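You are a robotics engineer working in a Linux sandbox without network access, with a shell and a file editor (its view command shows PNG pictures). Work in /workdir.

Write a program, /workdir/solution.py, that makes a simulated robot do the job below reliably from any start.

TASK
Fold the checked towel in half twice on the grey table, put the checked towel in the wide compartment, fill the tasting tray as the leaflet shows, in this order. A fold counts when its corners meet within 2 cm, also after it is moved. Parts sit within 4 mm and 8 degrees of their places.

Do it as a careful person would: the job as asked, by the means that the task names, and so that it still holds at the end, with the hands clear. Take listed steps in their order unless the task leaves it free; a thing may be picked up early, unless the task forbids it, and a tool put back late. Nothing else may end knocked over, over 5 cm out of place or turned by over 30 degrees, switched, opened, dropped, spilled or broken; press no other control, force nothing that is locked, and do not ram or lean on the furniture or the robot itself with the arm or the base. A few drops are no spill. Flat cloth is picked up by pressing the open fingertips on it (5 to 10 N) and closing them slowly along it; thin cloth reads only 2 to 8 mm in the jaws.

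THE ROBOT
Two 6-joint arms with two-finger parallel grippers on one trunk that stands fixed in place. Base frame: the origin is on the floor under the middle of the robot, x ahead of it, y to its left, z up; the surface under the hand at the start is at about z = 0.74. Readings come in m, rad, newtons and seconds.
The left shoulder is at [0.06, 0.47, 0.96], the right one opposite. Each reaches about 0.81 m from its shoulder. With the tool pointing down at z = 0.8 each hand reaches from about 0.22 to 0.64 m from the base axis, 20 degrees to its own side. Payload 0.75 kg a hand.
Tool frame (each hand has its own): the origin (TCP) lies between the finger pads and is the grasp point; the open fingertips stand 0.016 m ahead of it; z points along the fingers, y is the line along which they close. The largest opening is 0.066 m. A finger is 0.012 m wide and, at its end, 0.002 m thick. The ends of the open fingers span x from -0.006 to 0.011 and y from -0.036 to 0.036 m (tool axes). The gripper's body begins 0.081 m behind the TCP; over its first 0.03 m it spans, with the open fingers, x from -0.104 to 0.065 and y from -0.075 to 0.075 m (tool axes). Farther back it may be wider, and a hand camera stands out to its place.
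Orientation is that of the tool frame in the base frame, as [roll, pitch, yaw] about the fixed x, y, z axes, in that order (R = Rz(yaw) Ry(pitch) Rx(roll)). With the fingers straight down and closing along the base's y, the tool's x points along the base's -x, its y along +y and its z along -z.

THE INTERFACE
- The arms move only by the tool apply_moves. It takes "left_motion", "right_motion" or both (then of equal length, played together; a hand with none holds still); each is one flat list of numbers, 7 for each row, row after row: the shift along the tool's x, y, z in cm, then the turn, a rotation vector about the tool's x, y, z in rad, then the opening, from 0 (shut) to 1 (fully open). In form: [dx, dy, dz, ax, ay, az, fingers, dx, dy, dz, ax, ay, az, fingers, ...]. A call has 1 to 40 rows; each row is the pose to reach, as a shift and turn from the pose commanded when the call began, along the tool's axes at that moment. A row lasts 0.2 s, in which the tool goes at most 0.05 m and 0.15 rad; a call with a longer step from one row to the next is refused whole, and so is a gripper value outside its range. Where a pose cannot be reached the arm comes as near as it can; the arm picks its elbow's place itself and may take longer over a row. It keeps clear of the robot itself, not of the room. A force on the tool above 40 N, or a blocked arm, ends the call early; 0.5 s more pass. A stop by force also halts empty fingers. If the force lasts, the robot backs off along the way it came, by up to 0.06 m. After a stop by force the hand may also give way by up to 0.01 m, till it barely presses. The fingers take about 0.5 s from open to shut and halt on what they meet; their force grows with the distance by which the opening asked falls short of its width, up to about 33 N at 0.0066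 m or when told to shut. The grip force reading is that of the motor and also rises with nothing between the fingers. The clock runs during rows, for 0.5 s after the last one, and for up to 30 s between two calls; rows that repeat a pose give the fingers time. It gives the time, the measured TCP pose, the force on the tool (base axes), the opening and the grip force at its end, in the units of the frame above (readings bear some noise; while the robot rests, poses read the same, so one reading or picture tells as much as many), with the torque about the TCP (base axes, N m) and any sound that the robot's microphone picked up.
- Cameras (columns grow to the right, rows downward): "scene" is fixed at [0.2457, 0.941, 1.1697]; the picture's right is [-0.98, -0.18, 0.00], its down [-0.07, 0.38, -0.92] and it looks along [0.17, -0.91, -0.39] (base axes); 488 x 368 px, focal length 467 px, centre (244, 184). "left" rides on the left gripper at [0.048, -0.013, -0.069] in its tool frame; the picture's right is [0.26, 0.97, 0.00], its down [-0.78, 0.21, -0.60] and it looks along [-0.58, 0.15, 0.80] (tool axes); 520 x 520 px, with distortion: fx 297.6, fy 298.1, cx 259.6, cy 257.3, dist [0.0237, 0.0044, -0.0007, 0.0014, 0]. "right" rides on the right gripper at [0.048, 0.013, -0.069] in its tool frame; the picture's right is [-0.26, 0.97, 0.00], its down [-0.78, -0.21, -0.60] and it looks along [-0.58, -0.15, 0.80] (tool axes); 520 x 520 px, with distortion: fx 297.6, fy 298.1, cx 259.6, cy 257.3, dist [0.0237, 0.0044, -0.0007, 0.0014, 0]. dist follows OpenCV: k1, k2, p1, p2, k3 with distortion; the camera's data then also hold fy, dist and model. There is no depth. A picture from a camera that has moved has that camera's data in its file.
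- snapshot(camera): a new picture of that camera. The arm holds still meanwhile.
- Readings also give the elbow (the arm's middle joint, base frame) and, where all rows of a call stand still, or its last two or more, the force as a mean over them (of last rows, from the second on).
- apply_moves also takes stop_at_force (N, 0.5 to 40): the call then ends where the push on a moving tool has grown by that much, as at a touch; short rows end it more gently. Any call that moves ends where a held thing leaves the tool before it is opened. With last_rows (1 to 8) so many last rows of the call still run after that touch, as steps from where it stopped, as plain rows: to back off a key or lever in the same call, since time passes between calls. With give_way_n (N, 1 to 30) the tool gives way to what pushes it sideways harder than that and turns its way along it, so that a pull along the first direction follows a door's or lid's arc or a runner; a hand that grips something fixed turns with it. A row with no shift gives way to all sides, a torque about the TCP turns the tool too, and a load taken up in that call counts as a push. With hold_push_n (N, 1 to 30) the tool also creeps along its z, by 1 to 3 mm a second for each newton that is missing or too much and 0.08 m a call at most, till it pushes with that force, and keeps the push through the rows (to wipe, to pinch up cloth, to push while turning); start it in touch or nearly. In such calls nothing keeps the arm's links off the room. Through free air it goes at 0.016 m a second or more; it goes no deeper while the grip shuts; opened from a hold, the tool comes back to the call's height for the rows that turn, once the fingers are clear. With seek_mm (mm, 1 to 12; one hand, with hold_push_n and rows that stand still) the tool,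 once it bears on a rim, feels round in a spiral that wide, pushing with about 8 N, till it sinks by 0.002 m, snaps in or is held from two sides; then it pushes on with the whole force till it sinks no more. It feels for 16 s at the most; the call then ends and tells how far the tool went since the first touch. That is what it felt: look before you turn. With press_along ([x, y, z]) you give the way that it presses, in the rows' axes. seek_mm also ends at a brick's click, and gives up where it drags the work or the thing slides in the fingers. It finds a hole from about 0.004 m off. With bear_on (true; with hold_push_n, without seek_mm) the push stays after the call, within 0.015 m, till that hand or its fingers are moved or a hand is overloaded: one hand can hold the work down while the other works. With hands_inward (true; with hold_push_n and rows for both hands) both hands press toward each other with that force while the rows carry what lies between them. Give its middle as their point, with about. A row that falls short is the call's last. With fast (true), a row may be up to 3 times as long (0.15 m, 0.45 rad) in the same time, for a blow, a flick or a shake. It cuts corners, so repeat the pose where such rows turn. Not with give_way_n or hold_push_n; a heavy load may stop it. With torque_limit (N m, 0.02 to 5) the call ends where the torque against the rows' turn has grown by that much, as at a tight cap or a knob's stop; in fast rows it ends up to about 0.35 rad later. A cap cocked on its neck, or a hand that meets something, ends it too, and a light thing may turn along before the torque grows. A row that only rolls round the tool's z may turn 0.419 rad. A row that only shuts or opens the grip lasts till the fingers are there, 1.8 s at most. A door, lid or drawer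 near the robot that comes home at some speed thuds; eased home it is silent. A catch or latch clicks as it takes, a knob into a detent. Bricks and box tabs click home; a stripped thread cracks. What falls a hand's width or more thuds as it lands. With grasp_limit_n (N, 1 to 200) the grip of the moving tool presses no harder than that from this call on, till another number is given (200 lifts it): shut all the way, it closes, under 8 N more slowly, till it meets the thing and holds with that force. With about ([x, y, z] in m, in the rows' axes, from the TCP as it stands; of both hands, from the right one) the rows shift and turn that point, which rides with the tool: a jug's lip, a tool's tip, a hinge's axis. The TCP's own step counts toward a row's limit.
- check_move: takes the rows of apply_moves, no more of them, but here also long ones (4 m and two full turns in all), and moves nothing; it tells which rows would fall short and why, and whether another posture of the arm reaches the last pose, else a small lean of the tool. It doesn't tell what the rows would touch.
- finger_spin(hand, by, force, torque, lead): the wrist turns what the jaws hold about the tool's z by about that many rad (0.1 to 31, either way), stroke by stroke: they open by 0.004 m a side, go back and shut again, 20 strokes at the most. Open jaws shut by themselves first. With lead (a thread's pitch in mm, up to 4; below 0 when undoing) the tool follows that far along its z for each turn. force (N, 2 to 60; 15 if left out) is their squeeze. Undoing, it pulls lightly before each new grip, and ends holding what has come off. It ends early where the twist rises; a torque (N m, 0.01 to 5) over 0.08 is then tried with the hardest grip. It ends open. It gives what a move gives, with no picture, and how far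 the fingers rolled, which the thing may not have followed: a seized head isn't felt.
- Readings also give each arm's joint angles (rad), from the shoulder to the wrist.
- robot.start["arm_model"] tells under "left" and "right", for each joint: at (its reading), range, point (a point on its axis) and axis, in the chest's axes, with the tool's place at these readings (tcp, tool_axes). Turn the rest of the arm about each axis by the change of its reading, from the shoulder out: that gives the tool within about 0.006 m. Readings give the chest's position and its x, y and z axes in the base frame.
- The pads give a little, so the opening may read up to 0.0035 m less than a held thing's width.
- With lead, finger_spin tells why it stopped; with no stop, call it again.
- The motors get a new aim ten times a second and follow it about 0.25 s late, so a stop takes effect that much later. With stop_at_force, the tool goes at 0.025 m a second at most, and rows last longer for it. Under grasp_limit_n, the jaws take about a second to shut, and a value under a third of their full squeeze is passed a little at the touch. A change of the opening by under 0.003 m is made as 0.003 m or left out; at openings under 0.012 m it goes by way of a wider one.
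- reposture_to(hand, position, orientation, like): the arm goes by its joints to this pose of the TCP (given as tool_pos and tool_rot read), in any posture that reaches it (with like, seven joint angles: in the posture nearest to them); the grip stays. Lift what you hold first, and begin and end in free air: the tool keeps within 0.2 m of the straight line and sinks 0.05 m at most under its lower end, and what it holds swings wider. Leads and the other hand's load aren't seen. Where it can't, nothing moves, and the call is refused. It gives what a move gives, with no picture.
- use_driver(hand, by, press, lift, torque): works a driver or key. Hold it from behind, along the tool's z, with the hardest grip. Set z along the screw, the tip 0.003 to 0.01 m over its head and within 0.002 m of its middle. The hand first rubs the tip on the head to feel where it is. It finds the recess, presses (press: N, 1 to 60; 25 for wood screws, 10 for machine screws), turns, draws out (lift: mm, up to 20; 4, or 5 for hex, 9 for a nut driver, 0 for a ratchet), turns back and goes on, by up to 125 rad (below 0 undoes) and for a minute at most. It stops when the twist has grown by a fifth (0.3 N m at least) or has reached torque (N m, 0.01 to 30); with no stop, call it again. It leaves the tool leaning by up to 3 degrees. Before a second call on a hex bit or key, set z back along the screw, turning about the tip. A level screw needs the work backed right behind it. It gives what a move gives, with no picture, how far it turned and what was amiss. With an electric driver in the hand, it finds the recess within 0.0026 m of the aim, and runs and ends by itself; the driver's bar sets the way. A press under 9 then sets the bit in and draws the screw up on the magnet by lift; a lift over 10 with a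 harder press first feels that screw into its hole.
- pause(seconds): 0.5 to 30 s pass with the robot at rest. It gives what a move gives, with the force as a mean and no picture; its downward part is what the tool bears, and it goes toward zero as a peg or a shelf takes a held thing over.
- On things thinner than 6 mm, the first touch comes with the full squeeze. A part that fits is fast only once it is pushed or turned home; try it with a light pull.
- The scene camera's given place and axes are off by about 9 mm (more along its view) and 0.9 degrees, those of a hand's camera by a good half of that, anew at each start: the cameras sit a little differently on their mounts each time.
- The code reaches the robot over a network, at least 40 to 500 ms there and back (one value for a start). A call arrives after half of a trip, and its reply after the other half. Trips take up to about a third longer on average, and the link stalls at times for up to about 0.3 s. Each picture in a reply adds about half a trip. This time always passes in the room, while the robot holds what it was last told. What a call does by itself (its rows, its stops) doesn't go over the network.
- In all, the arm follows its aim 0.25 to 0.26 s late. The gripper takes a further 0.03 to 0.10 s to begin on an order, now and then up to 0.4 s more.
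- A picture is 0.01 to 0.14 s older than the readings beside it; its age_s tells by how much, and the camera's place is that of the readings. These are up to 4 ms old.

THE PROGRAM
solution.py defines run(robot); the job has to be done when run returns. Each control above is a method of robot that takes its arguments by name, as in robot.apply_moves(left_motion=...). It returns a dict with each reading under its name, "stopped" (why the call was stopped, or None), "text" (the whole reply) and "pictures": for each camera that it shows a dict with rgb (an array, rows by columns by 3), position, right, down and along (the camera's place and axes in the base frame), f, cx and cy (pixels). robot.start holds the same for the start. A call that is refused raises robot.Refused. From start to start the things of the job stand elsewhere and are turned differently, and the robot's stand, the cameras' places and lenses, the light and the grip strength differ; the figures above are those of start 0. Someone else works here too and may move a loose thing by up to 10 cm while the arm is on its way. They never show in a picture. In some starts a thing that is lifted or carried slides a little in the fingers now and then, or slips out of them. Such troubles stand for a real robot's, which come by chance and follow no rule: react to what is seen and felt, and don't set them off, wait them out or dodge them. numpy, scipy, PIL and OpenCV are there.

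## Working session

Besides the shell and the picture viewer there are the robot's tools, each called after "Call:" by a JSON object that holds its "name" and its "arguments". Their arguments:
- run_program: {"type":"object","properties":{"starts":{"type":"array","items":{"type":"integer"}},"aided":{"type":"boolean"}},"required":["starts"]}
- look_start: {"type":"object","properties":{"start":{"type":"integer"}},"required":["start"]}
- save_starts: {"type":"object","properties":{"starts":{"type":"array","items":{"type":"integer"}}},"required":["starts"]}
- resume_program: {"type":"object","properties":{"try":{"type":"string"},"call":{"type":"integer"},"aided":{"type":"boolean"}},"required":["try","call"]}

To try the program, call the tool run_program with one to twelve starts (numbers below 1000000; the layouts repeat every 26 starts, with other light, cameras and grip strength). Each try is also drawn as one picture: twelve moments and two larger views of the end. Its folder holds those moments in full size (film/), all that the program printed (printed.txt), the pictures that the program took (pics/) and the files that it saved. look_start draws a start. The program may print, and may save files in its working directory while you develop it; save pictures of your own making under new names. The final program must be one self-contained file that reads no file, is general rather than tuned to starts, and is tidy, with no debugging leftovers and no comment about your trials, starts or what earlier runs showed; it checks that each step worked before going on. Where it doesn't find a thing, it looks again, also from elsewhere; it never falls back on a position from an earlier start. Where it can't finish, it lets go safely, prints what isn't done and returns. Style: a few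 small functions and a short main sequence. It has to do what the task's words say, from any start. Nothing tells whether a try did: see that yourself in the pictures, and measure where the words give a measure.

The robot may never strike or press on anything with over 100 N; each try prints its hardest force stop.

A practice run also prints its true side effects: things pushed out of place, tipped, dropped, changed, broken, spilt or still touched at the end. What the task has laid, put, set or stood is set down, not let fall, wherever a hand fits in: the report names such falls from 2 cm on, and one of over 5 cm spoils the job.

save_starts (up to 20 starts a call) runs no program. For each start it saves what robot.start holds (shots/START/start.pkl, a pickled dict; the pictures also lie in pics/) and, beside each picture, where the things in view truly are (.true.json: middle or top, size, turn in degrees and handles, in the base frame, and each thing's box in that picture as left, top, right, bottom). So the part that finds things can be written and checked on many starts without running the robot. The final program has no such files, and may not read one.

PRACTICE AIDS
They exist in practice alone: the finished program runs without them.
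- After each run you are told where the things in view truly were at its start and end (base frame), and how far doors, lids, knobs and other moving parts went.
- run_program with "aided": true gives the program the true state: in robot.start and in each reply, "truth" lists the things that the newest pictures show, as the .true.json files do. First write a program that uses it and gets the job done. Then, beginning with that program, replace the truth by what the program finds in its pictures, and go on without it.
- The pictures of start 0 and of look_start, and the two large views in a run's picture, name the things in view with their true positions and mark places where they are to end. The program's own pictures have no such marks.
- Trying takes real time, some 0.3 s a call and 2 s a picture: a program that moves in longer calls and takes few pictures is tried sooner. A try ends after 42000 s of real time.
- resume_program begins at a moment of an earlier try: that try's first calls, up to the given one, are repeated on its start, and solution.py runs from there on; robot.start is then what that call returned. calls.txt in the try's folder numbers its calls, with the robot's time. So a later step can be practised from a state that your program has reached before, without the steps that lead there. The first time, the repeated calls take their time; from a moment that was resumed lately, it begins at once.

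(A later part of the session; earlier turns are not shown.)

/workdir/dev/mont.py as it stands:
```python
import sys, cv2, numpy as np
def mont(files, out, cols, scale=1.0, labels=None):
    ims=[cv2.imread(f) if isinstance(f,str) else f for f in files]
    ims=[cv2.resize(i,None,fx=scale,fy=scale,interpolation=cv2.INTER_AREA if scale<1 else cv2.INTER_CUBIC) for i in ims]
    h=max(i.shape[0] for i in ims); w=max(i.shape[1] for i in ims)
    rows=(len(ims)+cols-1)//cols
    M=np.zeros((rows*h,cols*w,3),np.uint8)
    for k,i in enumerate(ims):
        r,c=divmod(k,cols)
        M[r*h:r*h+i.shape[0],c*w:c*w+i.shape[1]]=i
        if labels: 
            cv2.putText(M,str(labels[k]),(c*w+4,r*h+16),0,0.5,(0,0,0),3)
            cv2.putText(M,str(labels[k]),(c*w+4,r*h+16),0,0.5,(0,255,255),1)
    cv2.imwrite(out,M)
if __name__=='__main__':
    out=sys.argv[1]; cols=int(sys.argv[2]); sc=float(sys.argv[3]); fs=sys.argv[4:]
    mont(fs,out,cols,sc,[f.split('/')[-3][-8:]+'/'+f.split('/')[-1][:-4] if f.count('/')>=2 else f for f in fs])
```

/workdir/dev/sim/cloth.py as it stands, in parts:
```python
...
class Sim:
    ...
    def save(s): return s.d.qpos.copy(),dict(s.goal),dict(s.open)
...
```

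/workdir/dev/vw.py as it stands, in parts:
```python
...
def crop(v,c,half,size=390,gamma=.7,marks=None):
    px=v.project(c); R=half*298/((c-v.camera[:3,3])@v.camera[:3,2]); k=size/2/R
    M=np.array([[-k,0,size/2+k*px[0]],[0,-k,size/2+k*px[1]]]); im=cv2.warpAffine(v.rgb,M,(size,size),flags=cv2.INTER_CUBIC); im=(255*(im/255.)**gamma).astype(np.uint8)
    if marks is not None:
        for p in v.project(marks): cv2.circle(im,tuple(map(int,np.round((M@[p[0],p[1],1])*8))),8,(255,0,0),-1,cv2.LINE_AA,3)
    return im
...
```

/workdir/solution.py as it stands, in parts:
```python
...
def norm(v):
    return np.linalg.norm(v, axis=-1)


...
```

Call:
{"name": "run_program", "arguments": {"starts": [76,77,78,79,80,81,82,83,84,85,86,87]}}

```text
start 76: the program ran to its end; ended at 500 s after 304 calls; force stops 0; side effects: none; picture: runs/044_start76/film.png
truly, at the start (base frame, m): checked towel middle [0.396, 0.024, 0.741], its own corners [[0.238, -0.181, 0.741], [0.539, -0.183, 0.741], [0.548, 0.219, 0.741], [0.246, 0.222, 0.742]], 100% lying open; grey table top [0.585, -0.05, 0.74], turned -90.0 degrees; wide compartment top [0.41, -0.396, 0.748], turned -90.0 degrees; honey pot middle [0.68, 0.361, 0.77], turned -61.0 degrees; honey dipper middle [0.702, 0.2, 0.803], turned -73.0 degrees; pot lid middle [0.307, 0.46, 0.753], turned -124.0 degrees; pale honey jar middle [0.297, 0.354, 0.765], turned -21.0 degrees; amber honey jar middle [0.386, 0.298, 0.765], turned 126.0 degrees; dark honey jar middle [0.513, 0.387, 0.765], turned 8.0 degrees; tasting tray middle [0.41, -0.355, 0.755], turned -90.0 degrees; dipper stand middle [0.702, 0.2, 0.755], turned -73.0 degrees
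truly, at the end (base frame, m): checked towel middle [0.399, -0.409, 0.757], its own corners [[0.306, -0.342, 0.754], [0.305, -0.337, 0.752], [0.3, -0.347, 0.749], [0.309, -0.343, 0.749]], 24% lying open; grey table top [0.585, -0.05, 0.74], turned -90.0 degrees; wide compartment top [0.41, -0.396, 0.748], turned -90.0 degrees; honey pot middle [0.516, -0.255, 0.778], turned -169.0 degrees; honey dipper middle [0.517, -0.255, 0.81], turned 154.0 degrees; pot lid middle [0.516, -0.255, 0.814], turned 137.0 degrees; pale honey jar middle [0.451, -0.255, 0.773], turned -108.0 degrees; amber honey jar middle [0.385, -0.255, 0.773], turned 40.0 degrees; dark honey jar middle [0.318, -0.256, 0.773], turned -95.0 degrees; tasting tray middle [0.41, -0.355, 0.755], turned -90.0 degrees; dipper stand middle [0.701, 0.198, 0.755], turned -73.0 degrees; tray leaflet middle [0.778, -0.165, 0.873], turned -101.0 degrees

start 77: the program ran to its end; ended at 490 s after 310 calls; force stops 0; side effects: none; picture: runs/044_start77/film.png
truly, at the start (base frame, m): checked towel middle [0.487, 0.017, 0.741], its own corners [[0.325, -0.185, 0.741], [0.627, -0.193, 0.741], [0.642, 0.21, 0.741], [0.341, 0.217, 0.742]], 100% lying open; grey table top [0.685, -0.05, 0.74], turned -90.0 degrees; wide compartment top [0.51, -0.396, 0.748], turned -90.0 degrees; honey pot middle [0.547, 0.467, 0.77], turned -123.0 degrees; honey dipper middle [0.704, 0.311, 0.803], turned -97.0 degrees; pot lid middle [0.408, 0.492, 0.753], turned -160.0 degrees; pale honey jar middle [0.397, 0.319, 0.765], turned 118.0 degrees; amber honey jar middle [0.72, 0.419, 0.765], turned -68.0 degrees; dark honey jar middle [0.603, 0.321, 0.765], turned 67.0 degrees
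truly, at the end (base frame, m): checked towel middle [0.509, -0.388, 0.756], its own corners [[0.417, -0.318, 0.754], [0.419, -0.309, 0.752], [0.419, -0.308, 0.75], [0.428, -0.307, 0.749]], 25% lying open; grey table top [0.685, -0.05, 0.74], turned -90.0 degrees; wide compartment top [0.51, -0.396, 0.748], turned -90.0 degrees; honey pot middle [0.617, -0.256, 0.778], turned 129.0 degrees; honey dipper middle [0.617, -0.257, 0.81], turned 154.0 degrees; pot lid middle [0.618, -0.255, 0.814], turned 96.0 degrees; pale honey jar middle [0.551, -0.255, 0.773], turned 33.0 degrees; amber honey jar middle [0.485, -0.256, 0.773], turned -173.0 degrees; dark honey jar middle [0.419, -0.255, 0.773], turned -30.0 degrees; tasting tray middle [0.51, -0.355, 0.755], turned -90.0 degrees; dipper stand middle [0.704, 0.311, 0.755], turned -97.0 degrees

start 78: the program ran to its end; ended at 487 s after 275 calls; force stops 0; side effects: none; picture: runs/044_start78/film.png
truly, at the start (base frame, m): checked towel middle [0.386, 0.019, 0.741], its own corners [[0.231, -0.188, 0.741], [0.532, -0.186, 0.741], [0.535, 0.217, 0.741], [0.233, 0.215, 0.742]], 100% lying open; grey table top [0.585, -0.05, 0.74], turned -90.0 degrees; wide compartment top [0.41, -0.396, 0.748], turned -90.0 degrees; honey pot middle [0.7, 0.238, 0.77], turned 88.0 degrees; honey dipper middle [0.509, 0.302, 0.803], turned -83.0 degrees; pot lid middle [0.433, 0.385, 0.753], turned 16.0 degrees; pale honey jar middle [0.325, 0.314, 0.765], turned 99.0 degrees; amber honey jar middle [0.415, 0.292, 0.765], turned 18.0 degrees; dark honey jar middle [0.493, 0.485, 0.765], turned 90.0 degrees; tasting tray middle [0.41, -0.355, 0.755], turned -90.0 degrees; folded teal t-shirt middle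 [0.44, 1.047, 0.771], turned -89.0 degrees; folded teal t-shirt middle [0.431, 1.05, 0.75], turned -91.0 degrees
truly, at the end (base frame, m): checked towel middle [0.408, -0.392, 0.756], its own corners [[0.311, -0.328, 0.754], [0.308, -0.325, 0.752], [0.312, -0.321, 0.749], [0.317, -0.319, 0.749]], 24% lying open; grey table top [0.585, -0.05, 0.74], turned -90.0 degrees; wide compartment top [0.41, -0.396, 0.748], turned -90.0 degrees; honey pot middle [0.518, -0.255, 0.778], turned -8.0 degrees; honey dipper middle [0.517, -0.254, 0.81], turned -163.0 degrees; pot lid middle [0.517, -0.254, 0.814], turned -92.0 degrees; pale honey jar middle [0.452, -0.253, 0.773], turned 14.0 degrees; amber honey jar middle [0.386, -0.255, 0.773], turned -72.0 degrees; dark honey jar middle [0.318, -0.256, 0.773], turned -28.0 degrees; tasting tray middle [0.41, -0.355, 0.755], turned -90.0 degrees; dipper stand middle [0.509, 0.303, 0.755], turned -83.0 degrees; tray leaflet middle [0.773, -0.062, 0.873], turned -103.0 degrees

start 79: the program ran to its end; ended at 545 s after 296 calls; force stops 0; side effects: none; picture: runs/044_start79/film.png
truly, at the start (base frame, m): checked towel middle [0.48, 0.02, 0.741], its own corners [[0.328, -0.19, 0.741], [0.629, -0.183, 0.741], [0.625, 0.22, 0.741], [0.324, 0.213, 0.742]], 100% lying open; grey table top [0.585, -0.05, 0.74], turned -90.0 degrees; wide compartment top [0.41, -0.396, 0.748], turned -90.0 degrees; honey pot middle [0.614, 0.449, 0.77], turned -18.0 degrees; honey dipper middle [0.644, 0.266, 0.803], turned -70.0 degrees; pot lid middle [0.452, 0.299, 0.753], turned -119.0 degrees; pale honey jar middle [0.333, 0.37, 0.765], turned 72.0 degrees; amber honey jar middle [0.756, 0.31, 0.765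], turned 130.0 degrees; dark honey jar middle [0.284, 0.282, 0.765], turned 132.0 degrees; tasting tray middle [0.41, -0.355, 0.755], turned -90.0 degrees; folded teal t-shirt middle [0.44, 1.047, 0.771], turned -89.0 degrees; folded teal t-shirt middle [0.431, 1.05, 0.75], turned -91.0 degrees
truly, at the end (base frame, m): checked towel middle [0.403, -0.398, 0.753], its own corners [[0.311, -0.325, 0.754], [0.306, -0.32, 0.749], [0.303, -0.327, 0.749], [0.309, -0.338, 0.749]], 27% lying open; grey table top [0.585, -0.05, 0.74], turned -90.0 degrees; wide compartment top [0.41, -0.396, 0.748], turned -90.0 degrees; honey pot middle [0.517, -0.255, 0.778], turned -130.0 degrees; honey dipper middle [0.518, -0.255, 0.81], turned 132.0 degrees; pot lid middle [0.516, -0.254, 0.814], turned 155.0 degrees; pale honey jar middle [0.452, -0.254, 0.773], turned -9.0 degrees; amber honey jar middle [0.386, -0.255, 0.773], turned 13.0 degrees; dark honey jar middle [0.319, -0.255, 0.773], turned 73.0 degrees; tasting tray middle [0.41, -0.355, 0.755], turned -90.0 degrees; dipper stand middle [0.644, 0.266, 0.755], turned -70.0 degrees; tray leaflet middle [0.79, -0.156, 0.873], turned -77.0 degrees

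start 80: the program ran to its end; ended at 456 s after 294 calls; force stops 0; side effects: none; picture: runs/044_start80/film.png
truly, at the start (base frame, m): checked towel middle [0.42, 0.031, 0.741], its own corners [[0.262, -0.174, 0.741], [0.563, -0.177, 0.741], [0.572, 0.226, 0.741], [0.27, 0.229, 0.742]], 100% lying open; grey table top [0.585, -0.05, 0.74], turned -90.0 degrees; wide compartment top [0.41, -0.396, 0.748], turned -90.0 degrees; honey pot middle [0.365, 0.305, 0.77], turned -171.0 degrees; honey dipper middle [0.666, 0.232, 0.803], turned -117.0 degrees; pot lid middle [0.309, 0.447, 0.753], turned 61.0 degrees; pale honey jar middle [0.482, 0.307, 0.765], turned 149.0 degrees; amber honey jar middle [0.667, 0.341, 0.765], turned 56.0 degrees; dark honey jar middle [0.457, 0.492, 0.765], turned 52.0 degrees; dipper stand middle [0.666, 0.232, 0.755], turned -117.0 degrees; tasting tray middle [0.41, -0.355, 0.755], turned -90.0 degrees
truly, at the end (base frame, m): checked towel middle [0.407, -0.398, 0.757], its own corners [[0.314, -0.332, 0.754], [0.314, -0.322, 0.753], [0.31, -0.325, 0.75], [0.319, -0.323, 0.749]], 25% lying open; grey table top [0.585, -0.05, 0.74], turned -90.0 degrees; wide compartment top [0.41, -0.396, 0.748], turned -90.0 degrees; honey pot middle [0.518, -0.254, 0.778], turned 102.0 degrees; honey dipper middle [0.518, -0.255, 0.81], turned 75.0 degrees; pot lid middle [0.518, -0.254, 0.814], turned -51.0 degrees; pale honey jar middle [0.452, -0.255, 0.773], turned 56.0 degrees; amber honey jar middle [0.385, -0.256, 0.773], turned -46.0 degrees; dark honey jar middle [0.319, -0.256, 0.773], turned -57.0 degrees; tasting tray middle [0.41, -0.355, 0.755], turned -90.0 degrees; dipper stand middle [0.667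, 0.233, 0.755], turned -117.0 degrees; tray leaflet middle [0.81, -0.188, 0.873], turned -93.0 degrees

start 81: the program ran to its end; ended at 612 s after 323 calls; force stops 0; side effects: none; picture: runs/044_start81/film.png
truly, at the start (base frame, m): checked towel middle [0.488, 0.018, 0.741], its own corners [[0.335, -0.191, 0.741], [0.637, -0.186, 0.741], [0.634, 0.217, 0.741], [0.333, 0.212, 0.742]], 100% lying open; grey table top [0.635, -0.05, 0.74], turned -90.0 degrees; wide compartment top [0.46, -0.396, 0.748], turned -90.0 degrees; honey pot middle [0.487, 0.45, 0.77], turned 77.0 degrees; honey dipper middle [0.536, 0.269, 0.803], turned -108.0 degrees; pot lid middle [0.631, 0.417, 0.753], turned 37.0 degrees; pale honey jar middle [0.763, 0.255, 0.765], turned -23.0 degrees; amber honey jar middle [0.444, 0.35, 0.765], turned -157.0 degrees; dark honey jar middle [0.79, 0.327, 0.765], turned 4.0 degrees; dipper stand middle [0.536, 0.269, 0.755], turned -108.0 degrees; tasting tray middle [0.46, -0.355, 0.755], turned -90.0 degrees
truly, at the end (base frame, m): checked towel middle [0.452, -0.395, 0.754], its own corners [[0.361, -0.321, 0.754], [0.359, -0.316, 0.753], [0.353, -0.324, 0.75], [0.361, -0.327, 0.749]], 26% lying open; grey table top [0.635, -0.05, 0.74], turned -90.0 degrees; wide compartment top [0.46, -0.396, 0.748], turned -90.0 degrees; honey pot middle [0.567, -0.255, 0.778], turned -23.0 degrees; honey dipper middle [0.566, -0.256, 0.81], turned 73.0 degrees; pot lid middle [0.567, -0.255, 0.814], turned -66.0 degrees; pale honey jar middle [0.502, -0.257, 0.773], turned -130.0 degrees; amber honey jar middle [0.434, -0.256, 0.773], turned 113.0 degrees; dark honey jar middle [0.368, -0.257, 0.773], turned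 -93.0 degrees; tasting tray middle [0.46, -0.355, 0.755], turned -90.0 degrees; dipper stand middle [0.536, 0.269, 0.755], turned -108.0 degrees

start 82: the program ran to its end; ended at 444 s after 282 calls; force stops 0; side effects: none; picture: runs/044_start82/film.png
truly, at the start (base frame, m): checked towel middle [0.462, 0.022, 0.741], its own corners [[0.3, -0.18, 0.741], [0.601, -0.188, 0.741], [0.617, 0.214, 0.741], [0.316, 0.222, 0.742]], 100% lying open; grey table top [0.585, -0.05, 0.74], turned -90.0 degrees; wide compartment top [0.41, -0.396, 0.748], turned -90.0 degrees; honey pot middle [0.474, 0.424, 0.77], turned -62.0 degrees; honey dipper middle [0.674, 0.143, 0.803], turned -103.0 degrees; pot lid middle [0.487, 0.31, 0.753], turned 34.0 degrees; pale honey jar middle [0.394, 0.391, 0.765], turned -95.0 degrees; amber honey jar middle [0.397, 0.304, 0.765], turned -113.0 degrees; dark honey jar middle [0.296, 0.408, 0.765], turned -2.0 degrees; tasting tray middle [0.41, -0.355, 0.755], turned -90.0 degrees; dipper stand middle [0.674, 0.143, 0.755], turned -103.0 degrees
truly, at the end (base frame, m): checked towel middle [0.406, -0.393, 0.753], its own corners [[0.317, -0.319, 0.754], [0.313, -0.312, 0.751], [0.312, -0.314, 0.75], [0.321, -0.315, 0.749]], 27% lying open; grey table top [0.585, -0.05, 0.74], turned -90.0 degrees; wide compartment top [0.41, -0.396, 0.748], turned -90.0 degrees; honey pot middle [0.515, -0.256, 0.778], turned -170.0 degrees; honey dipper middle [0.516, -0.255, 0.81], turned 117.0 degrees; pot lid middle [0.516, -0.255, 0.814], turned -65.0 degrees; pale honey jar middle [0.452, -0.254, 0.773], turned 165.0 degrees; amber honey jar middle [0.385, -0.257, 0.773], turned 160.0 degrees; dark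 honey jar middle [0.319, -0.255, 0.773], turned -101.0 degrees; tasting tray middle [0.41, -0.355, 0.755], turned -90.0 degrees; tray leaflet middle [0.728, -0.188, 0.873], turned -89.0 degrees; dipper stand middle [0.674, 0.144, 0.755], turned -103.0 degrees

start 83: the program ran to its end; ended at 471 s after 305 calls; force stops 0; side effects: none; picture: runs/044_start83/film.png
truly, at the start (base frame, m): checked towel middle [0.514, -0.023, 0.741], its own corners [[0.365, -0.235, 0.741], [0.666, -0.224, 0.741], [0.657, 0.178, 0.741], [0.356, 0.168, 0.742]], 100% lying open; grey table top [0.635, -0.1, 0.74], turned -90.0 degrees; wide compartment top [0.46, -0.446, 0.748], turned -90.0 degrees; honey pot middle [0.649, 0.358, 0.77], turned 107.0 degrees; honey dipper middle [0.721, 0.198, 0.803], turned -127.0 degrees; pot lid middle [0.458, 0.286, 0.753], turned 85.0 degrees; pale honey jar middle [0.402, 0.378, 0.765], turned -133.0 degrees; amber honey jar middle [0.536, 0.369, 0.765], turned -144.0 degrees; dark honey jar middle [0.325, 0.239, 0.765], turned 150.0 degrees; tasting tray middle [0.46, -0.405, 0.755], turned -90.0 degrees
truly, at the end (base frame, m): checked towel middle [0.455, -0.441, 0.755], its own corners [[0.363, -0.369, 0.754], [0.365, -0.357, 0.751], [0.361, -0.364, 0.75], [0.373, -0.365, 0.749]], 25% lying open; grey table top [0.635, -0.1, 0.74], turned -90.0 degrees; wide compartment top [0.46, -0.446, 0.748], turned -90.0 degrees; honey pot middle [0.566, -0.306, 0.778], turned 22.0 degrees; honey dipper middle [0.565, -0.305, 0.81], turned 84.0 degrees; pot lid middle [0.566, -0.305, 0.814], turned 3.0 degrees; pale honey jar middle [0.5, -0.306, 0.773], turned 133.0 degrees; amber honey jar middle [0.434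, -0.306, 0.773], turned 119.0 degrees; dark honey jar middle [0.37, -0.304, 0.773], turned 81.0 degrees; tasting tray middle [0.46, -0.405, 0.755], turned -90.0 degrees; dipper stand middle [0.72, 0.198, 0.755], turned -127.0 degrees; tray leaflet middle [0.802, -0.264, 0.873], turned -85.0 degrees

start 84: the program ran to its end; ended at 566 s after 297 calls; force stops 0; side effects: none; picture: runs/044_start84/film.png
truly, at the start (base frame, m): checked towel middle [0.556, 0.013, 0.741], its own corners [[0.4, -0.194, 0.741], [0.701, -0.193, 0.741], [0.706, 0.209, 0.741], [0.404, 0.209, 0.742]], 100% lying open; grey table top [0.685, -0.05, 0.74], turned -90.0 degrees; wide compartment top [0.51, -0.396, 0.748], turned -90.0 degrees; honey pot middle [0.712, 0.362, 0.77], turned -171.0 degrees; honey dipper middle [0.719, 0.259, 0.803], turned -101.0 degrees; pot lid middle [0.537, 0.307, 0.753], turned -68.0 degrees; pale honey jar middle [0.455, 0.451, 0.765], turned -21.0 degrees; amber honey jar middle [0.452, 0.299, 0.765], turned -83.0 degrees; dark honey jar middle [0.384, 0.385, 0.765], turned -101.0 degrees; tasting tray middle [0.51, -0.355, 0.755], turned -90.0 degrees
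truly, at the end (base frame, m): checked towel middle [0.507, -0.397, 0.756], its own corners [[0.43, -0.322, 0.76], [0.429, -0.316, 0.752], [0.422, -0.318, 0.75], [0.429, -0.314, 0.749]], 25% lying open; grey table top [0.685, -0.05, 0.74], turned -90.0 degrees; wide compartment top [0.51, -0.396, 0.748], turned -90.0 degrees; honey pot middle [0.617, -0.255, 0.778], turned 99.0 degrees; honey dipper middle [0.617, -0.256, 0.81], turned 109.0 degrees; pot lid middle [0.617, -0.256, 0.814], turned -159.0 degrees; pale honey jar middle [0.552, -0.256, 0.773], turned -126.0 degrees; amber honey jar middle [0.486, -0.255, 0.773], turned 146.0 degrees; dark honey jar middle [0.42, -0.255, 0.773], turned 167.0 degrees; tasting tray middle [0.51, -0.355, 0.755], turned -90.0 degrees; dipper stand middle [0.719, 0.259, 0.755], turned -101.0 degrees

start 85: the program ran to its end; ended at 477 s after 292 calls; force stops 0; side effects: none; picture: runs/044_start85/film.png
truly, at the start (base frame, m): checked towel middle [0.385, 0.02, 0.741], its own corners [[0.222, -0.181, 0.741], [0.523, -0.191, 0.741], [0.541, 0.211, 0.741], [0.24, 0.221, 0.742]], 100% lying open; grey table top [0.585, -0.05, 0.74], turned -90.0 degrees; wide compartment top [0.41, -0.396, 0.748], turned -90.0 degrees; honey pot middle [0.682, 0.295, 0.77], turned -131.0 degrees; honey dipper middle [0.577, 0.281, 0.803], turned -73.0 degrees; pot lid middle [0.525, 0.463, 0.753], turned 140.0 degrees; pale honey jar middle [0.265, 0.456, 0.765], turned -29.0 degrees; amber honey jar middle [0.281, 0.349, 0.765], turned -156.0 degrees; dark honey jar middle [0.52, 0.371, 0.765], turned 172.0 degrees; tasting tray middle [0.41, -0.355, 0.755], turned -90.0 degrees; folded teal t-shirt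 middle [0.44, 1.047, 0.771], turned -89.0 degrees; folded teal t-shirt middle [0.432, 1.05, 0.75], turned -91.0 degrees
truly, at the end (base frame, m): checked towel middle [0.403, -0.391, 0.755], its own corners [[0.313, -0.32, 0.755], [0.31, -0.314, 0.751], [0.303, -0.322, 0.749], [0.312, -0.32, 0.749]], 25% lying open; grey table top [0.585, -0.05, 0.74], turned -90.0 degrees; wide compartment top [0.41, -0.396, 0.748], turned -90.0 degrees; honey pot middle [0.516, -0.255, 0.778], turned 141.0 degrees; honey dipper middle [0.516, -0.256, 0.81], turned 99.0 degrees; pot lid middle [0.517, -0.255, 0.814], turned 38.0 degrees; pale honey jar middle [0.451, -0.257, 0.773], turned -127.0 degrees; amber honey jar middle [0.385, -0.256, 0.773], turned 118.0 degrees; dark honey jar middle [0.317, -0.257, 0.773], turned 78.0 degrees; tasting tray middle [0.41, -0.355, 0.755], turned -90.0 degrees; dipper stand middle [0.577, 0.282, 0.755], turned -73.0 degrees; tray leaflet middle [0.746, -0.07, 0.873], turned -106.0 degrees

start 86: the program ran to its end; ended at 456 s after 288 calls; force stops 0; side effects: none; picture: runs/044_start86/film.png
truly, at the start (base frame, m): checked towel middle [0.38, 0.028, 0.741], its own corners [[0.225, -0.179, 0.741], [0.526, -0.177, 0.741], [0.529, 0.226, 0.741], [0.227, 0.224, 0.742]], 100% lying open; grey table top [0.585, -0.05, 0.74], turned -90.0 degrees; wide compartment top [0.41, -0.396, 0.748], turned -90.0 degrees; honey pot middle [0.63, 0.374, 0.77], turned 82.0 degrees; honey dipper middle [0.668, 0.26, 0.803], turned -72.0 degrees; pot lid middle [0.385, 0.382, 0.753], turned -141.0 degrees; pale honey jar middle [0.503, 0.323, 0.765], turned 35.0 degrees; amber honey jar middle [0.291, 0.337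, 0.765], turned -97.0 degrees; dark honey jar middle [0.299, 0.424, 0.765], turned 160.0 degrees; tasting tray middle [0.41, -0.355, 0.755], turned -90.0 degrees; folded teal t-shirt middle [0.44, 1.047, 0.771], turned -89.0 degrees; folded teal t-shirt middle [0.431, 1.05, 0.75], turned -91.0 degrees
truly, at the end (base frame, m): checked towel middle [0.401, -0.394, 0.753], its own corners [[0.308, -0.324, 0.753], [0.305, -0.318, 0.751], [0.299, -0.328, 0.75], [0.307, -0.328, 0.749]], 26% lying open; grey table top [0.585, -0.05, 0.74], turned -90.0 degrees; wide compartment top [0.41, -0.396, 0.748], turned -90.0 degrees; honey pot middle [0.515, -0.256, 0.778], turned -23.0 degrees; honey dipper middle [0.514, -0.257, 0.81], turned 136.0 degrees; pot lid middle [0.515, -0.255, 0.814], turned 113.0 degrees; pale honey jar middle [0.45, -0.255, 0.773], turned -60.0 degrees; amber honey jar middle [0.385, -0.256, 0.773], turned -150.0 degrees; dark honey jar middle [0.318, -0.255, 0.773], turned 56.0 degrees; tasting tray middle [0.41, -0.355, 0.755], turned -90.0 degrees; dipper stand middle [0.667, 0.259, 0.755], turned -71.0 degrees

start 87: the program ran to its end; ended at 476 s after 292 calls; force stops 0; side effects: none; picture: runs/044_start87/film.png
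truly, at the start (base frame, m): checked towel middle [0.492, 0.026, 0.741], its own corners [[0.342, -0.185, 0.741], [0.644, -0.175, 0.741], [0.635, 0.227, 0.741], [0.334, 0.217, 0.742]], 100% lying open; grey table top [0.635, -0.05, 0.74], turned -90.0 degrees; wide compartment top [0.46, -0.396, 0.748], turned -90.0 degrees; honey pot middle [0.457, 0.305, 0.77], turned 117.0 degrees; honey dipper middle [0.745, 0.237, 0.803], turned -91.0 degrees; pot lid middle [0.557, 0.351, 0.753], turned 171.0 degrees; pale honey jar middle [0.63, 0.435, 0.765], turned 59.0 degrees; amber honey jar middle [0.382, 0.456, 0.765], turned -79.0 degrees; dark honey jar middle [0.334, 0.383, 0.765], turned -154.0 degrees; tasting tray middle [0.46, -0.355, 0.755], turned -90.0 degrees
truly, at the end (base frame, m): checked towel middle [0.447, -0.402, 0.756], its own corners [[0.348, -0.348, 0.754], [0.348, -0.342, 0.752], [0.338, -0.352, 0.749], [0.345, -0.349, 0.749]], 25% lying open; grey table top [0.635, -0.05, 0.74], turned -90.0 degrees; wide compartment top [0.46, -0.396, 0.748], turned -90.0 degrees; honey pot middle [0.565, -0.256, 0.778], turned 30.0 degrees; honey dipper middle [0.565, -0.257, 0.81], turned 105.0 degrees; pot lid middle [0.565, -0.256, 0.814], turned 70.0 degrees; pale honey jar middle [0.501, -0.256, 0.773], turned -51.0 degrees; amber honey jar middle [0.435, -0.256, 0.773], turned 160.0 degrees; dark honey jar middle [0.369, -0.254, 0.773], turned 131.0 degrees; tasting tray middle [0.46, -0.355, 0.755], turned -90.0 degrees; dipper stand middle [0.746, 0.237, 0.755], turned -91.0 degrees; tray leaflet middle [0.782, -0.237, 0.873], turned -83.0 degrees
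```

```bash
cd /workdir/dev && cmp final_044.py ../solution.py && echo same; cat > gaps44.py <<'E'
import numpy as np, itertools
C={76:[[0.306,-0.342,0.754],[0.305,-0.337,0.752],[0.3,-0.347,0.749],[0.309,-0.343,0.749]],
77:[[0.417,-0.318,0.754],[0.419,-0.309,0.752],[0.419,-0.308,0.75],[0.428,-0.307,0.749]],
78:[[0.311,-0.328,0.754],[0.308,-0.325,0.752],[0.312,-0.321,0.749],[0.317,-0.319,0.749]],
79:[[0.311,-0.325,0.754],[0.306,-0.32,0.749],[0.303,-0.327,0.749],[0.309,-0.338,0.749]],
80:[[0.314,-0.332,0.754],[0.314,-0.322,0.753],[0.31,-0.325,0.75],[0.319,-0.323,0.749]],
81:[[0.361,-0.321,0.754],[0.359,-0.316,0.753],[0.353,-0.324,0.75],[0.361,-0.327,0.749]],
82:[[0.317,-0.319,0.754],[0.313,-0.312,0.751],[0.312,-0.314,0.75],[0.321,-0.315,0.749]],
83:[[0.363,-0.369,0.754],[0.365,-0.357,0.751],[0.361,-0.364,0.75],[0.373,-0.365,0.749]],
84:[[0.43,-0.322,0.76],[0.429,-0.316,0.752],[0.422,-0.318,0.75],[0.429,-0.314,0.749]],
85:[[0.313,-0.32,0.755],[0.31,-0.314,0.751],[0.303,-0.322,0.749],[0.312,-0.32,0.749]],
86:[[0.308,-0.324,0.753],[0.305,-0.318,0.751],[0.299,-0.328,0.75],[0.307,-0.328,0.749]],
87:[[0.348,-0.348,0.754],[0.348,-0.342,0.752],[0.338,-0.352,0.749],[0.345,-0.349,0.749]]}
T={76:(.41,-.355),77:(.51,-.355),78:(.41,-.355),79:(.41,-.355),80:(.41,-.355),81:(.46,-.355),82:(.41,-.355),83:(.46,-.405),84:(.51,-.355),85:(.41,-.355),86:(.41,-.355),87:(.46,-.355)}
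P={76:[(.516,-.255),(.451,-.255),(.385,-.255),(.318,-.256)],77:[(.617,-.256),(.551,-.255),(.485,-.256),(.419,-.255)],78:[(.518,-.255),(.452,-.253),(.386,-.255),(.318,-.256)],
79:[(.517,-.255),(.452,-.254),(.386,-.255),(.319,-.255)],80:[(.518,-.254),(.452,-.255),(.385,-.256),(.319,-.256)],81:[(.567,-.255),(.502,-.257),(.434,-.256),(.368,-.257)],
82:[(.515,-.256),(.452,-.254),(.385,-.257),(.319,-.255)],83:[(.566,-.306),(.5,-.306),(.434,-.306),(.37,-.304)],84:[(.617,-.255),(.552,-.256),(.486,-.255),(.42,-.255)],
85:[(.516,-.255),(.451,-.257),(.385,-.256),(.317,-.257)],86:[(.515,-.256),(.45,-.255),(.385,-.256),(.318,-.255)],87:[(.565,-.256),(.501,-.256),(.435,-.256),(.369,-.254)]}
for s,c in C.items():
    c=np.array(c); g=[1000*np.linalg.norm(a-b) for a,b in itertools.combinations(c,2)]
    h=np.array(T[s])+np.c_[[.1058,.0408,-.0252,-.0911],[.1001]*4]
    print(s,'max gap %.1f'%max(g),'parts off',np.round(1000*np.linalg.norm(np.array(P[s])-h,axis=1),1))
E
python3 gaps44.py; for s in 76 77 78 79 80 81 82 83 84 85 86 87; do echo "== $s: $(cat ../runs/044_start$s/printed.txt | head -5)"; done; ls ../runs/044_start76 ../runs/044_start76/film
```

```text
same
76 max gap 11.6 parts off [0.2 0.2 0.2 1.4]
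77 max gap 16.3 parts off [1.6 0.2 1.1 0.1]
78 max gap 11.9 parts off [2.2 2.2 1.2 1.4]
79 max gap 18.2 parts off [1.2 1.5 1.2 0.1]
80 max gap 11.4 parts off [2.4 1.2 1.1 1.1]
81 max gap 11.9 parts off [1.2 2.4 1.4 2.3]
82 max gap 9.1 parts off [1.4 1.5 2.1 0.1]
83 max gap 12.5 parts off [1.1 1.4 1.4 1.4]
84 max gap 13.6 parts off [1.2 1.6 1.2 1.1]
85 max gap 11.8 parts off [0.2 2.1 1.1 2.8]
86 max gap 11.7 parts off [1.4 0.8 1.1 0.9]
87 max gap 14.5 parts off [1.4 1.1 1.1 0.9]
== 76: 
== 77: 
== 78: 
== 79: 
== 80: 
== 81: 
== 82: 
== 83: 
== 84: 
== 85: 
== 86: 
== 87: 
../runs/044_start76:
calls.txt
film
film.png
pics
printed.txt
solution.py

../runs/044_start76/film:
00_0s.png
01_33s.png
02_70s.png
03_86s.png
04_112s.png
05_145s.png
06_183s.png
07_231s.png
08_290s.png
09_344s.png
10_426s.png
11_500s.png
```

View /workdir/runs/044_start79/film.png

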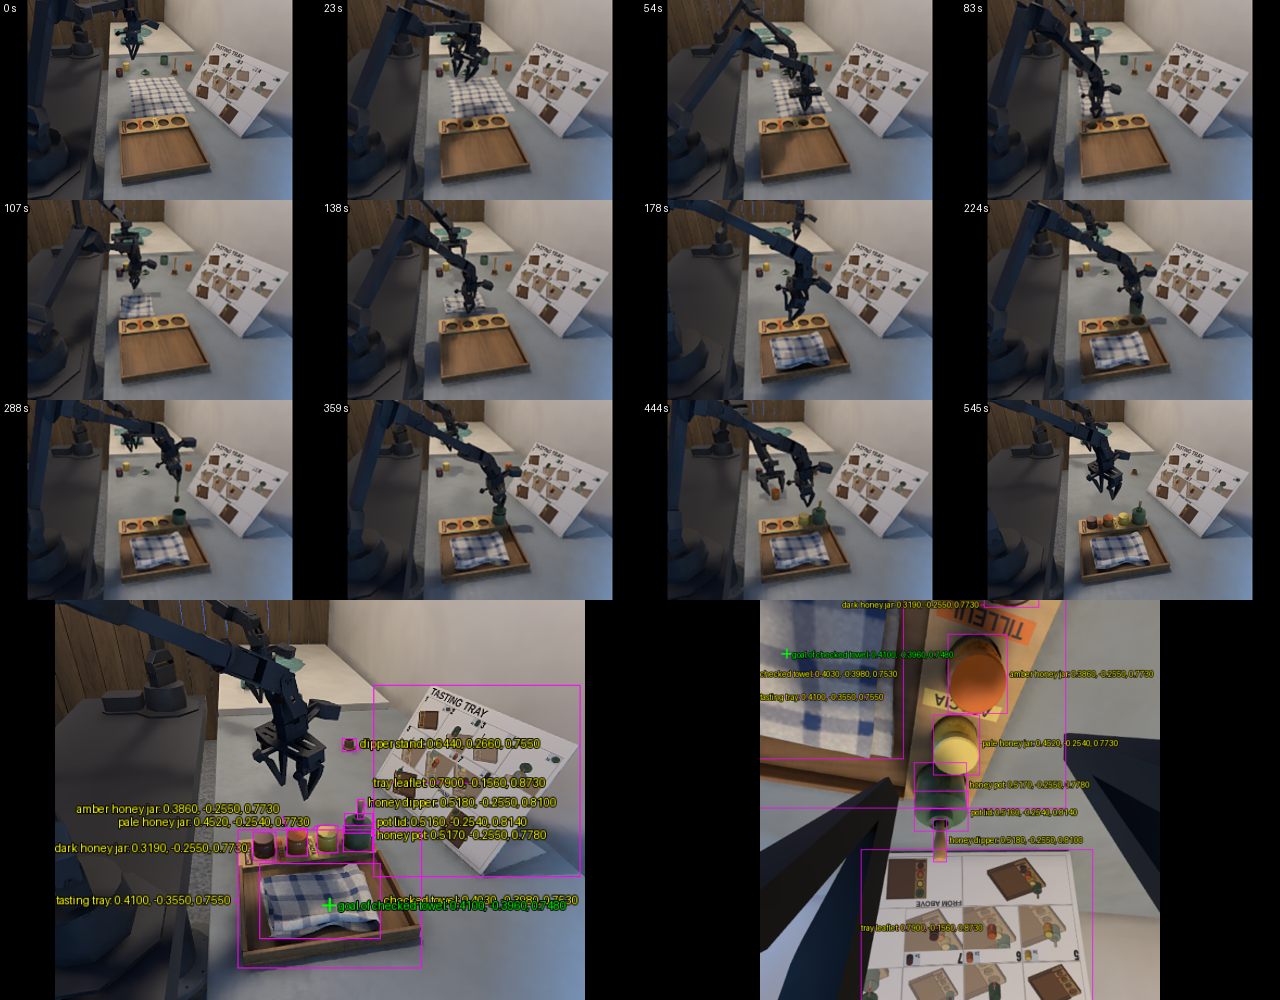

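```bash
cd /workdir/dev && python3 - <<'E'
from PIL import Image, ImageDraw
import glob
out=Image.new('RGB',(4*420,3*380))
for k,s in enumerate(range(76,88)):
    f=sorted(glob.glob(f'../runs/044_start{s}/film/*.png'))[-1]
    im=Image.open(f).convert('RGB'); w,h=im.size
    c=im.crop((int(.22*w),int(.3*h),int(.82*w),h)).resize((420,380),Image.LANCZOS)
    ImageDraw.Draw(c).text((4,4),str(s),fill=(255,255,0)); out.paste(c,(k%4*420,k//4*380))
out.save('m44.png'); print(w,h)
E
grep -n -i -E "trace|DEV|open\(|truth|start [0-9]|trial|debug" ../solution.py; grep -n "print(" ../solution.py
for s in 76 77 78 79 80 81 82 83 84 85 86 87; do echo "$s $(grep -i -c -E 'thud|slip|left the tool|leaves' ../runs/044_start$s/calls.txt)"; done; head -5 ../runs/044_start81/calls.txt
```

```text
640 400
1689:        print("The hands could not be taken clear:", trouble)
1701:        print(f"Stopped, as {trouble}. Not in the tray: {', '.join(undone) or 'nothing'}.")
76 0
77 0
78 0
79 0
80 0
81 0
82 0
83 0
84 0
85 0
86 0
87 0
1 1.6 s apply_moves
2 2.0 s snapshot
3 2.5 s snapshot
4 5.3 s apply_moves
5 5.7 s snapshot
```

View /workdir/dev/m44.png

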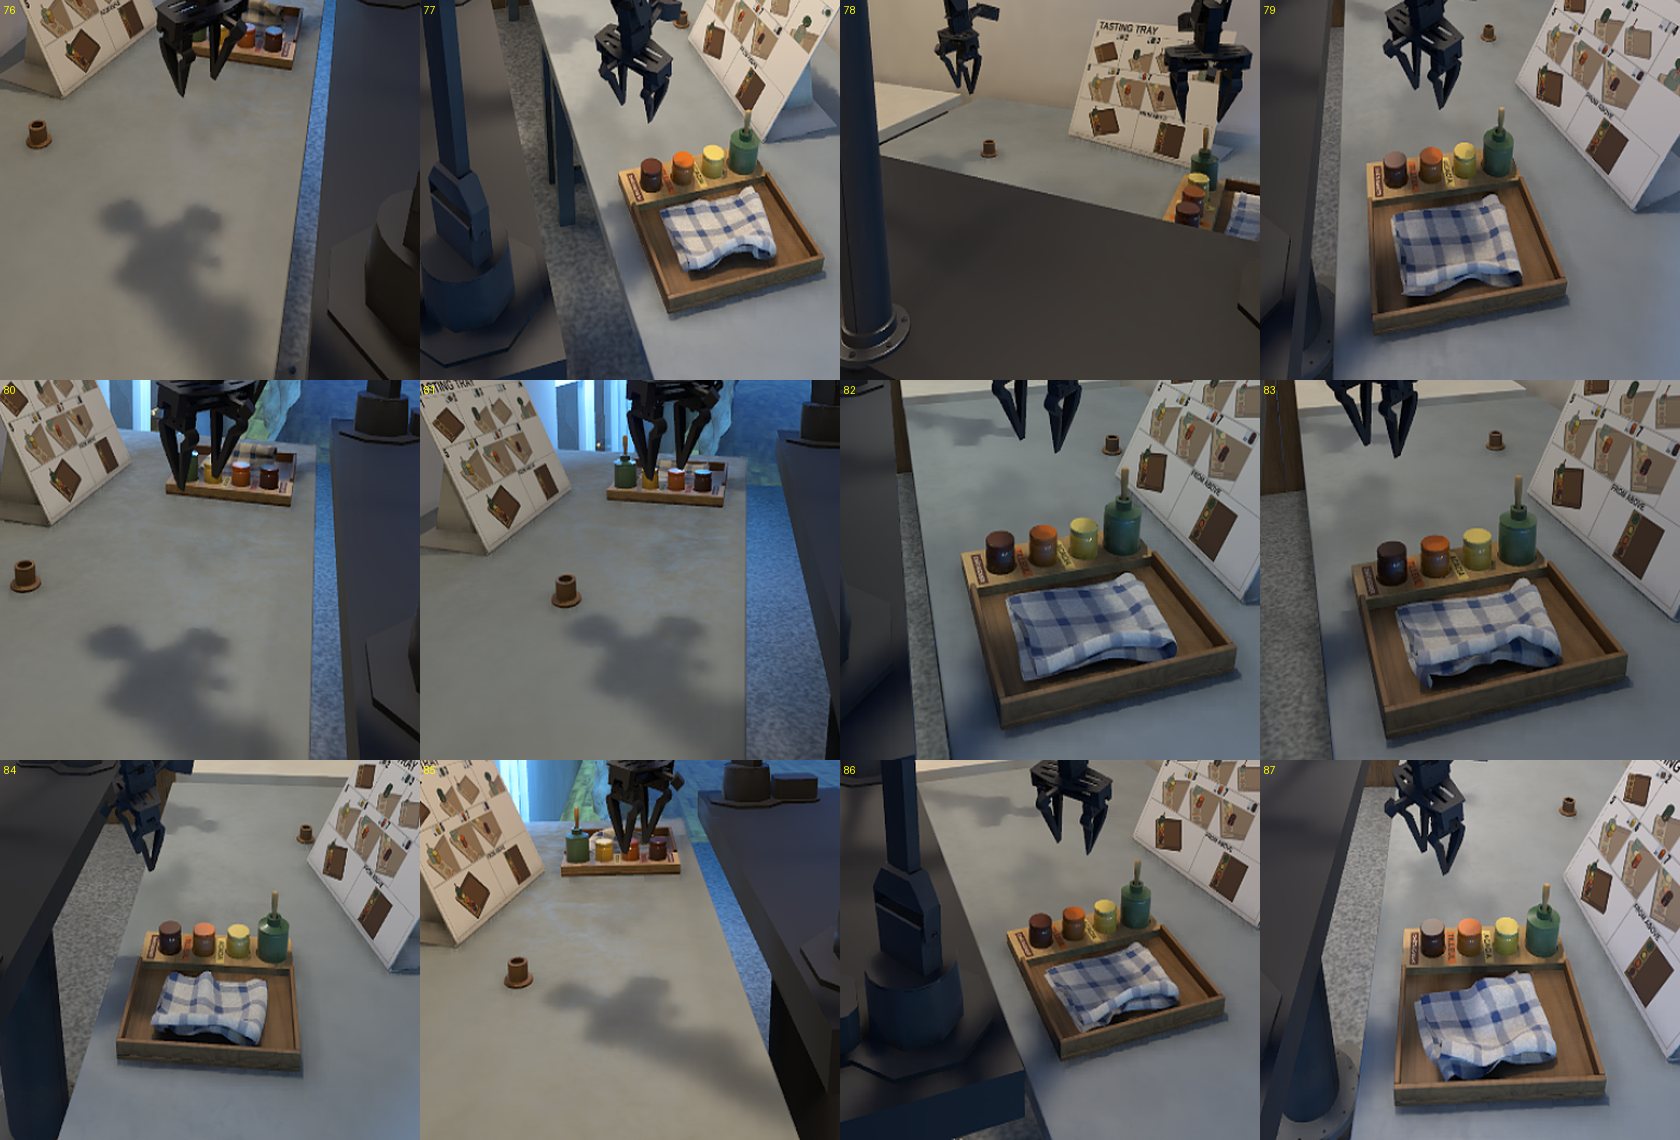

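```bash
cd /workdir && ls runs | grep -E "_start(7[6-9]|8[0-7])$" | tr '\n' ' '; echo; cmp solution.py runs/044_start87/solution.py && echo "solution.py is the tried file"; cut -d' ' -f4- runs/044_start8*/calls.txt runs/044_start7*/calls.txt | sort | uniq -c; ls runs/044_start81/pics | head -8; ls runs/044_start81/pics | wc -l; cat runs/044_start81/pics/$(ls runs/044_start81/pics | grep json | sed -n 30p); echo; cat dev/lastpics.py | head -30; sed -n '/^def fill_tray/,/^def run/p' solution.py
```

```text
044_start76 044_start77 044_start78 044_start79 044_start80 044_start81 044_start82 044_start83 044_start84 044_start85 044_start86 044_start87 
solution.py is the tried file
   2684 apply_moves
    874 snapshot
000_left.json
000_left.png
000_right.json
000_right.png
000_scene.json
000_scene.png
002_left.json
002_left.png
158
{"position": [0.4208, 0.4412, 0.8635], "right": [-0.1906, 0.9803, -0.0504], "down": [0.611, 0.1588, 0.7756], "along": [0.7684, 0.1171, -0.6293], "f": 297.6, "cx": 259.6, "cy": 257.3, "fy": 298.1, "dist": [0.0237, 0.0044, -0.0007, 0.0014, 0], "model": "radial", "age_s": 0.09}
"""lastpics.py RUN starts: top(l), shed(r), last two right pictures"""
import sys,cv2,pickle,numpy as np
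from mont import mont
ims=[];names=[]
for s in sys.argv[2:]:
    log=pickle.load(open(f'/workdir/runs/{sys.argv[1]}_start{s}/log.pkl','rb')); last={}; got={}
    for e in log[1:]:
        if e[0]=='snapshot': last[e[1]['camera']]=e[2]['pictures'][e[1]['camera']]['rgb'][::-1,::-1,::-1]
        if e[0]=='keep': got.setdefault(e[1],dict(last))
    got['last']=last
    for tag,cam,(x,y,w) in(('top','left',(230,110,260)),('down','left',(260,260,260)),('shed','right',(60,130,380)),('last','right',(60,130,380))):
        i=got.get(tag,last)[cam][y:y+w,x:x+w]; ims.append(cv2.resize(i,(400,400))); names.append(f'{s} {tag}')
mont(ims,'m.png',4,.8,names)
def fill_tray(arms, scene):
    mishaps = 0
    while len(scene.seated) < len(LEAFLET):
        try:
            advance(arms, next(part for part in LEAFLET if part not in scene.seated), scene)
        except Failed:
            mishaps += 1
            if mishaps > 8:
                raise
            recover(arms, scene)


# ---------------------------------------------------------------- the job

def give_up(arms, scene):
    """Put down whatever the hands hold, and take them clear."""
    try:
        if scene:
            recover(arms, scene)
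            for arm in [arm for arm in arms if arm.load]:
                set_down(arm, scene.middle(arm.load), scene.things)
                park(arm, scene.things)
        else:
            hands_off(arms)
    except Failed as trouble:
        print("The hands could not be taken clear:", trouble)


def run(robot):
```

```bash
cd /workdir/dev && python3 - <<'E'
from PIL import Image, ImageDraw
import glob, os, json
for s in range(76,88):
    fs=sorted(f for f in glob.glob(f'../runs/044_start{s}/pics/*.png') if not os.path.basename(f).startswith('000'))
    t={int(l.split()[0]):float(l.split()[1]) for l in open(f'../runs/044_start{s}/calls.txt')}
    print(s,len(fs),' '.join(f"{os.path.basename(f)[4]}{t[int(os.path.basename(f)[:3])]:.0f}" for f in fs[14:]))
fs=sorted(f for f in glob.glob('../runs/044_start81/pics/*.png') if not os.path.basename(f).startswith('000'))
t={int(l.split()[0]):float(l.split()[1]) for l in open('../runs/044_start81/calls.txt')}
fs=fs[12:]
n=10; w=180
out=Image.new('RGB',(n*w,((len(fs)+n-1)//n)*w))
for k,f in enumerate(fs):
    c=Image.open(f).convert('RGB').rotate(180).resize((w,w),Image.LANCZOS); b=os.path.basename(f)
    ImageDraw.Draw(c).text((3,3),f"{b[4]} {t[int(b[:3])]:.0f}s",fill=(255,255,0)); out.paste(c,(k%n*w,k//n*w))
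out.save('m81.png')
E
```

```text
Traceback (most recent call last):
  File "<stdin>", line 6, in <module>
  File "<stdin>", line 6, in <genexpr>
KeyError: 309
```

View /workdir/dev/m81.png

```text
The path /workdir/dev/m81.png does not exist. Please provide a valid path.
```

```bash
cd /workdir/dev && tail -3 ../runs/044_start76/calls.txt; ls ../runs/044_start76/pics | tail -8; python3 - <<'E'
from PIL import Image, ImageDraw
import glob, os
for s in range(76,88):
    print(s, sum('snapshot' in l for l in open(f'../runs/044_start{s}/calls.txt')), end='; ')
for s in (81,84,79):
    fs=sorted(f for f in glob.glob(f'../runs/044_start{s}/pics/*.png') if not os.path.basename(f).startswith('000'))[12:]
    n=10; w=180
    out=Image.new('RGB',(n*w,((len(fs)+n-1)//n)*w))
    for k,f in enumerate(fs):
        c=Image.open(f).convert('RGB').rotate(180).resize((w,w),Image.LANCZOS)
        ImageDraw.Draw(c).text((3,3),os.path.basename(f)[:5],fill=(255,255,0)); out.paste(c,(k%n*w,k//n*w))
    out.save(f'm{s}.png')
E
```

```text
302 497.7 s apply_moves
303 497.8 s snapshot
304 500.4 s apply_moves
326_right.json
326_right.png
332_right.json
332_right.png
334_right.json
334_right.png
343_right.json
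343_right.png
76 74; 77 77; 78 68; 79 68; 80 74; 81 76; 82 68; 83 75; 84 74; 85 74; 86 73; 87 73; 
```

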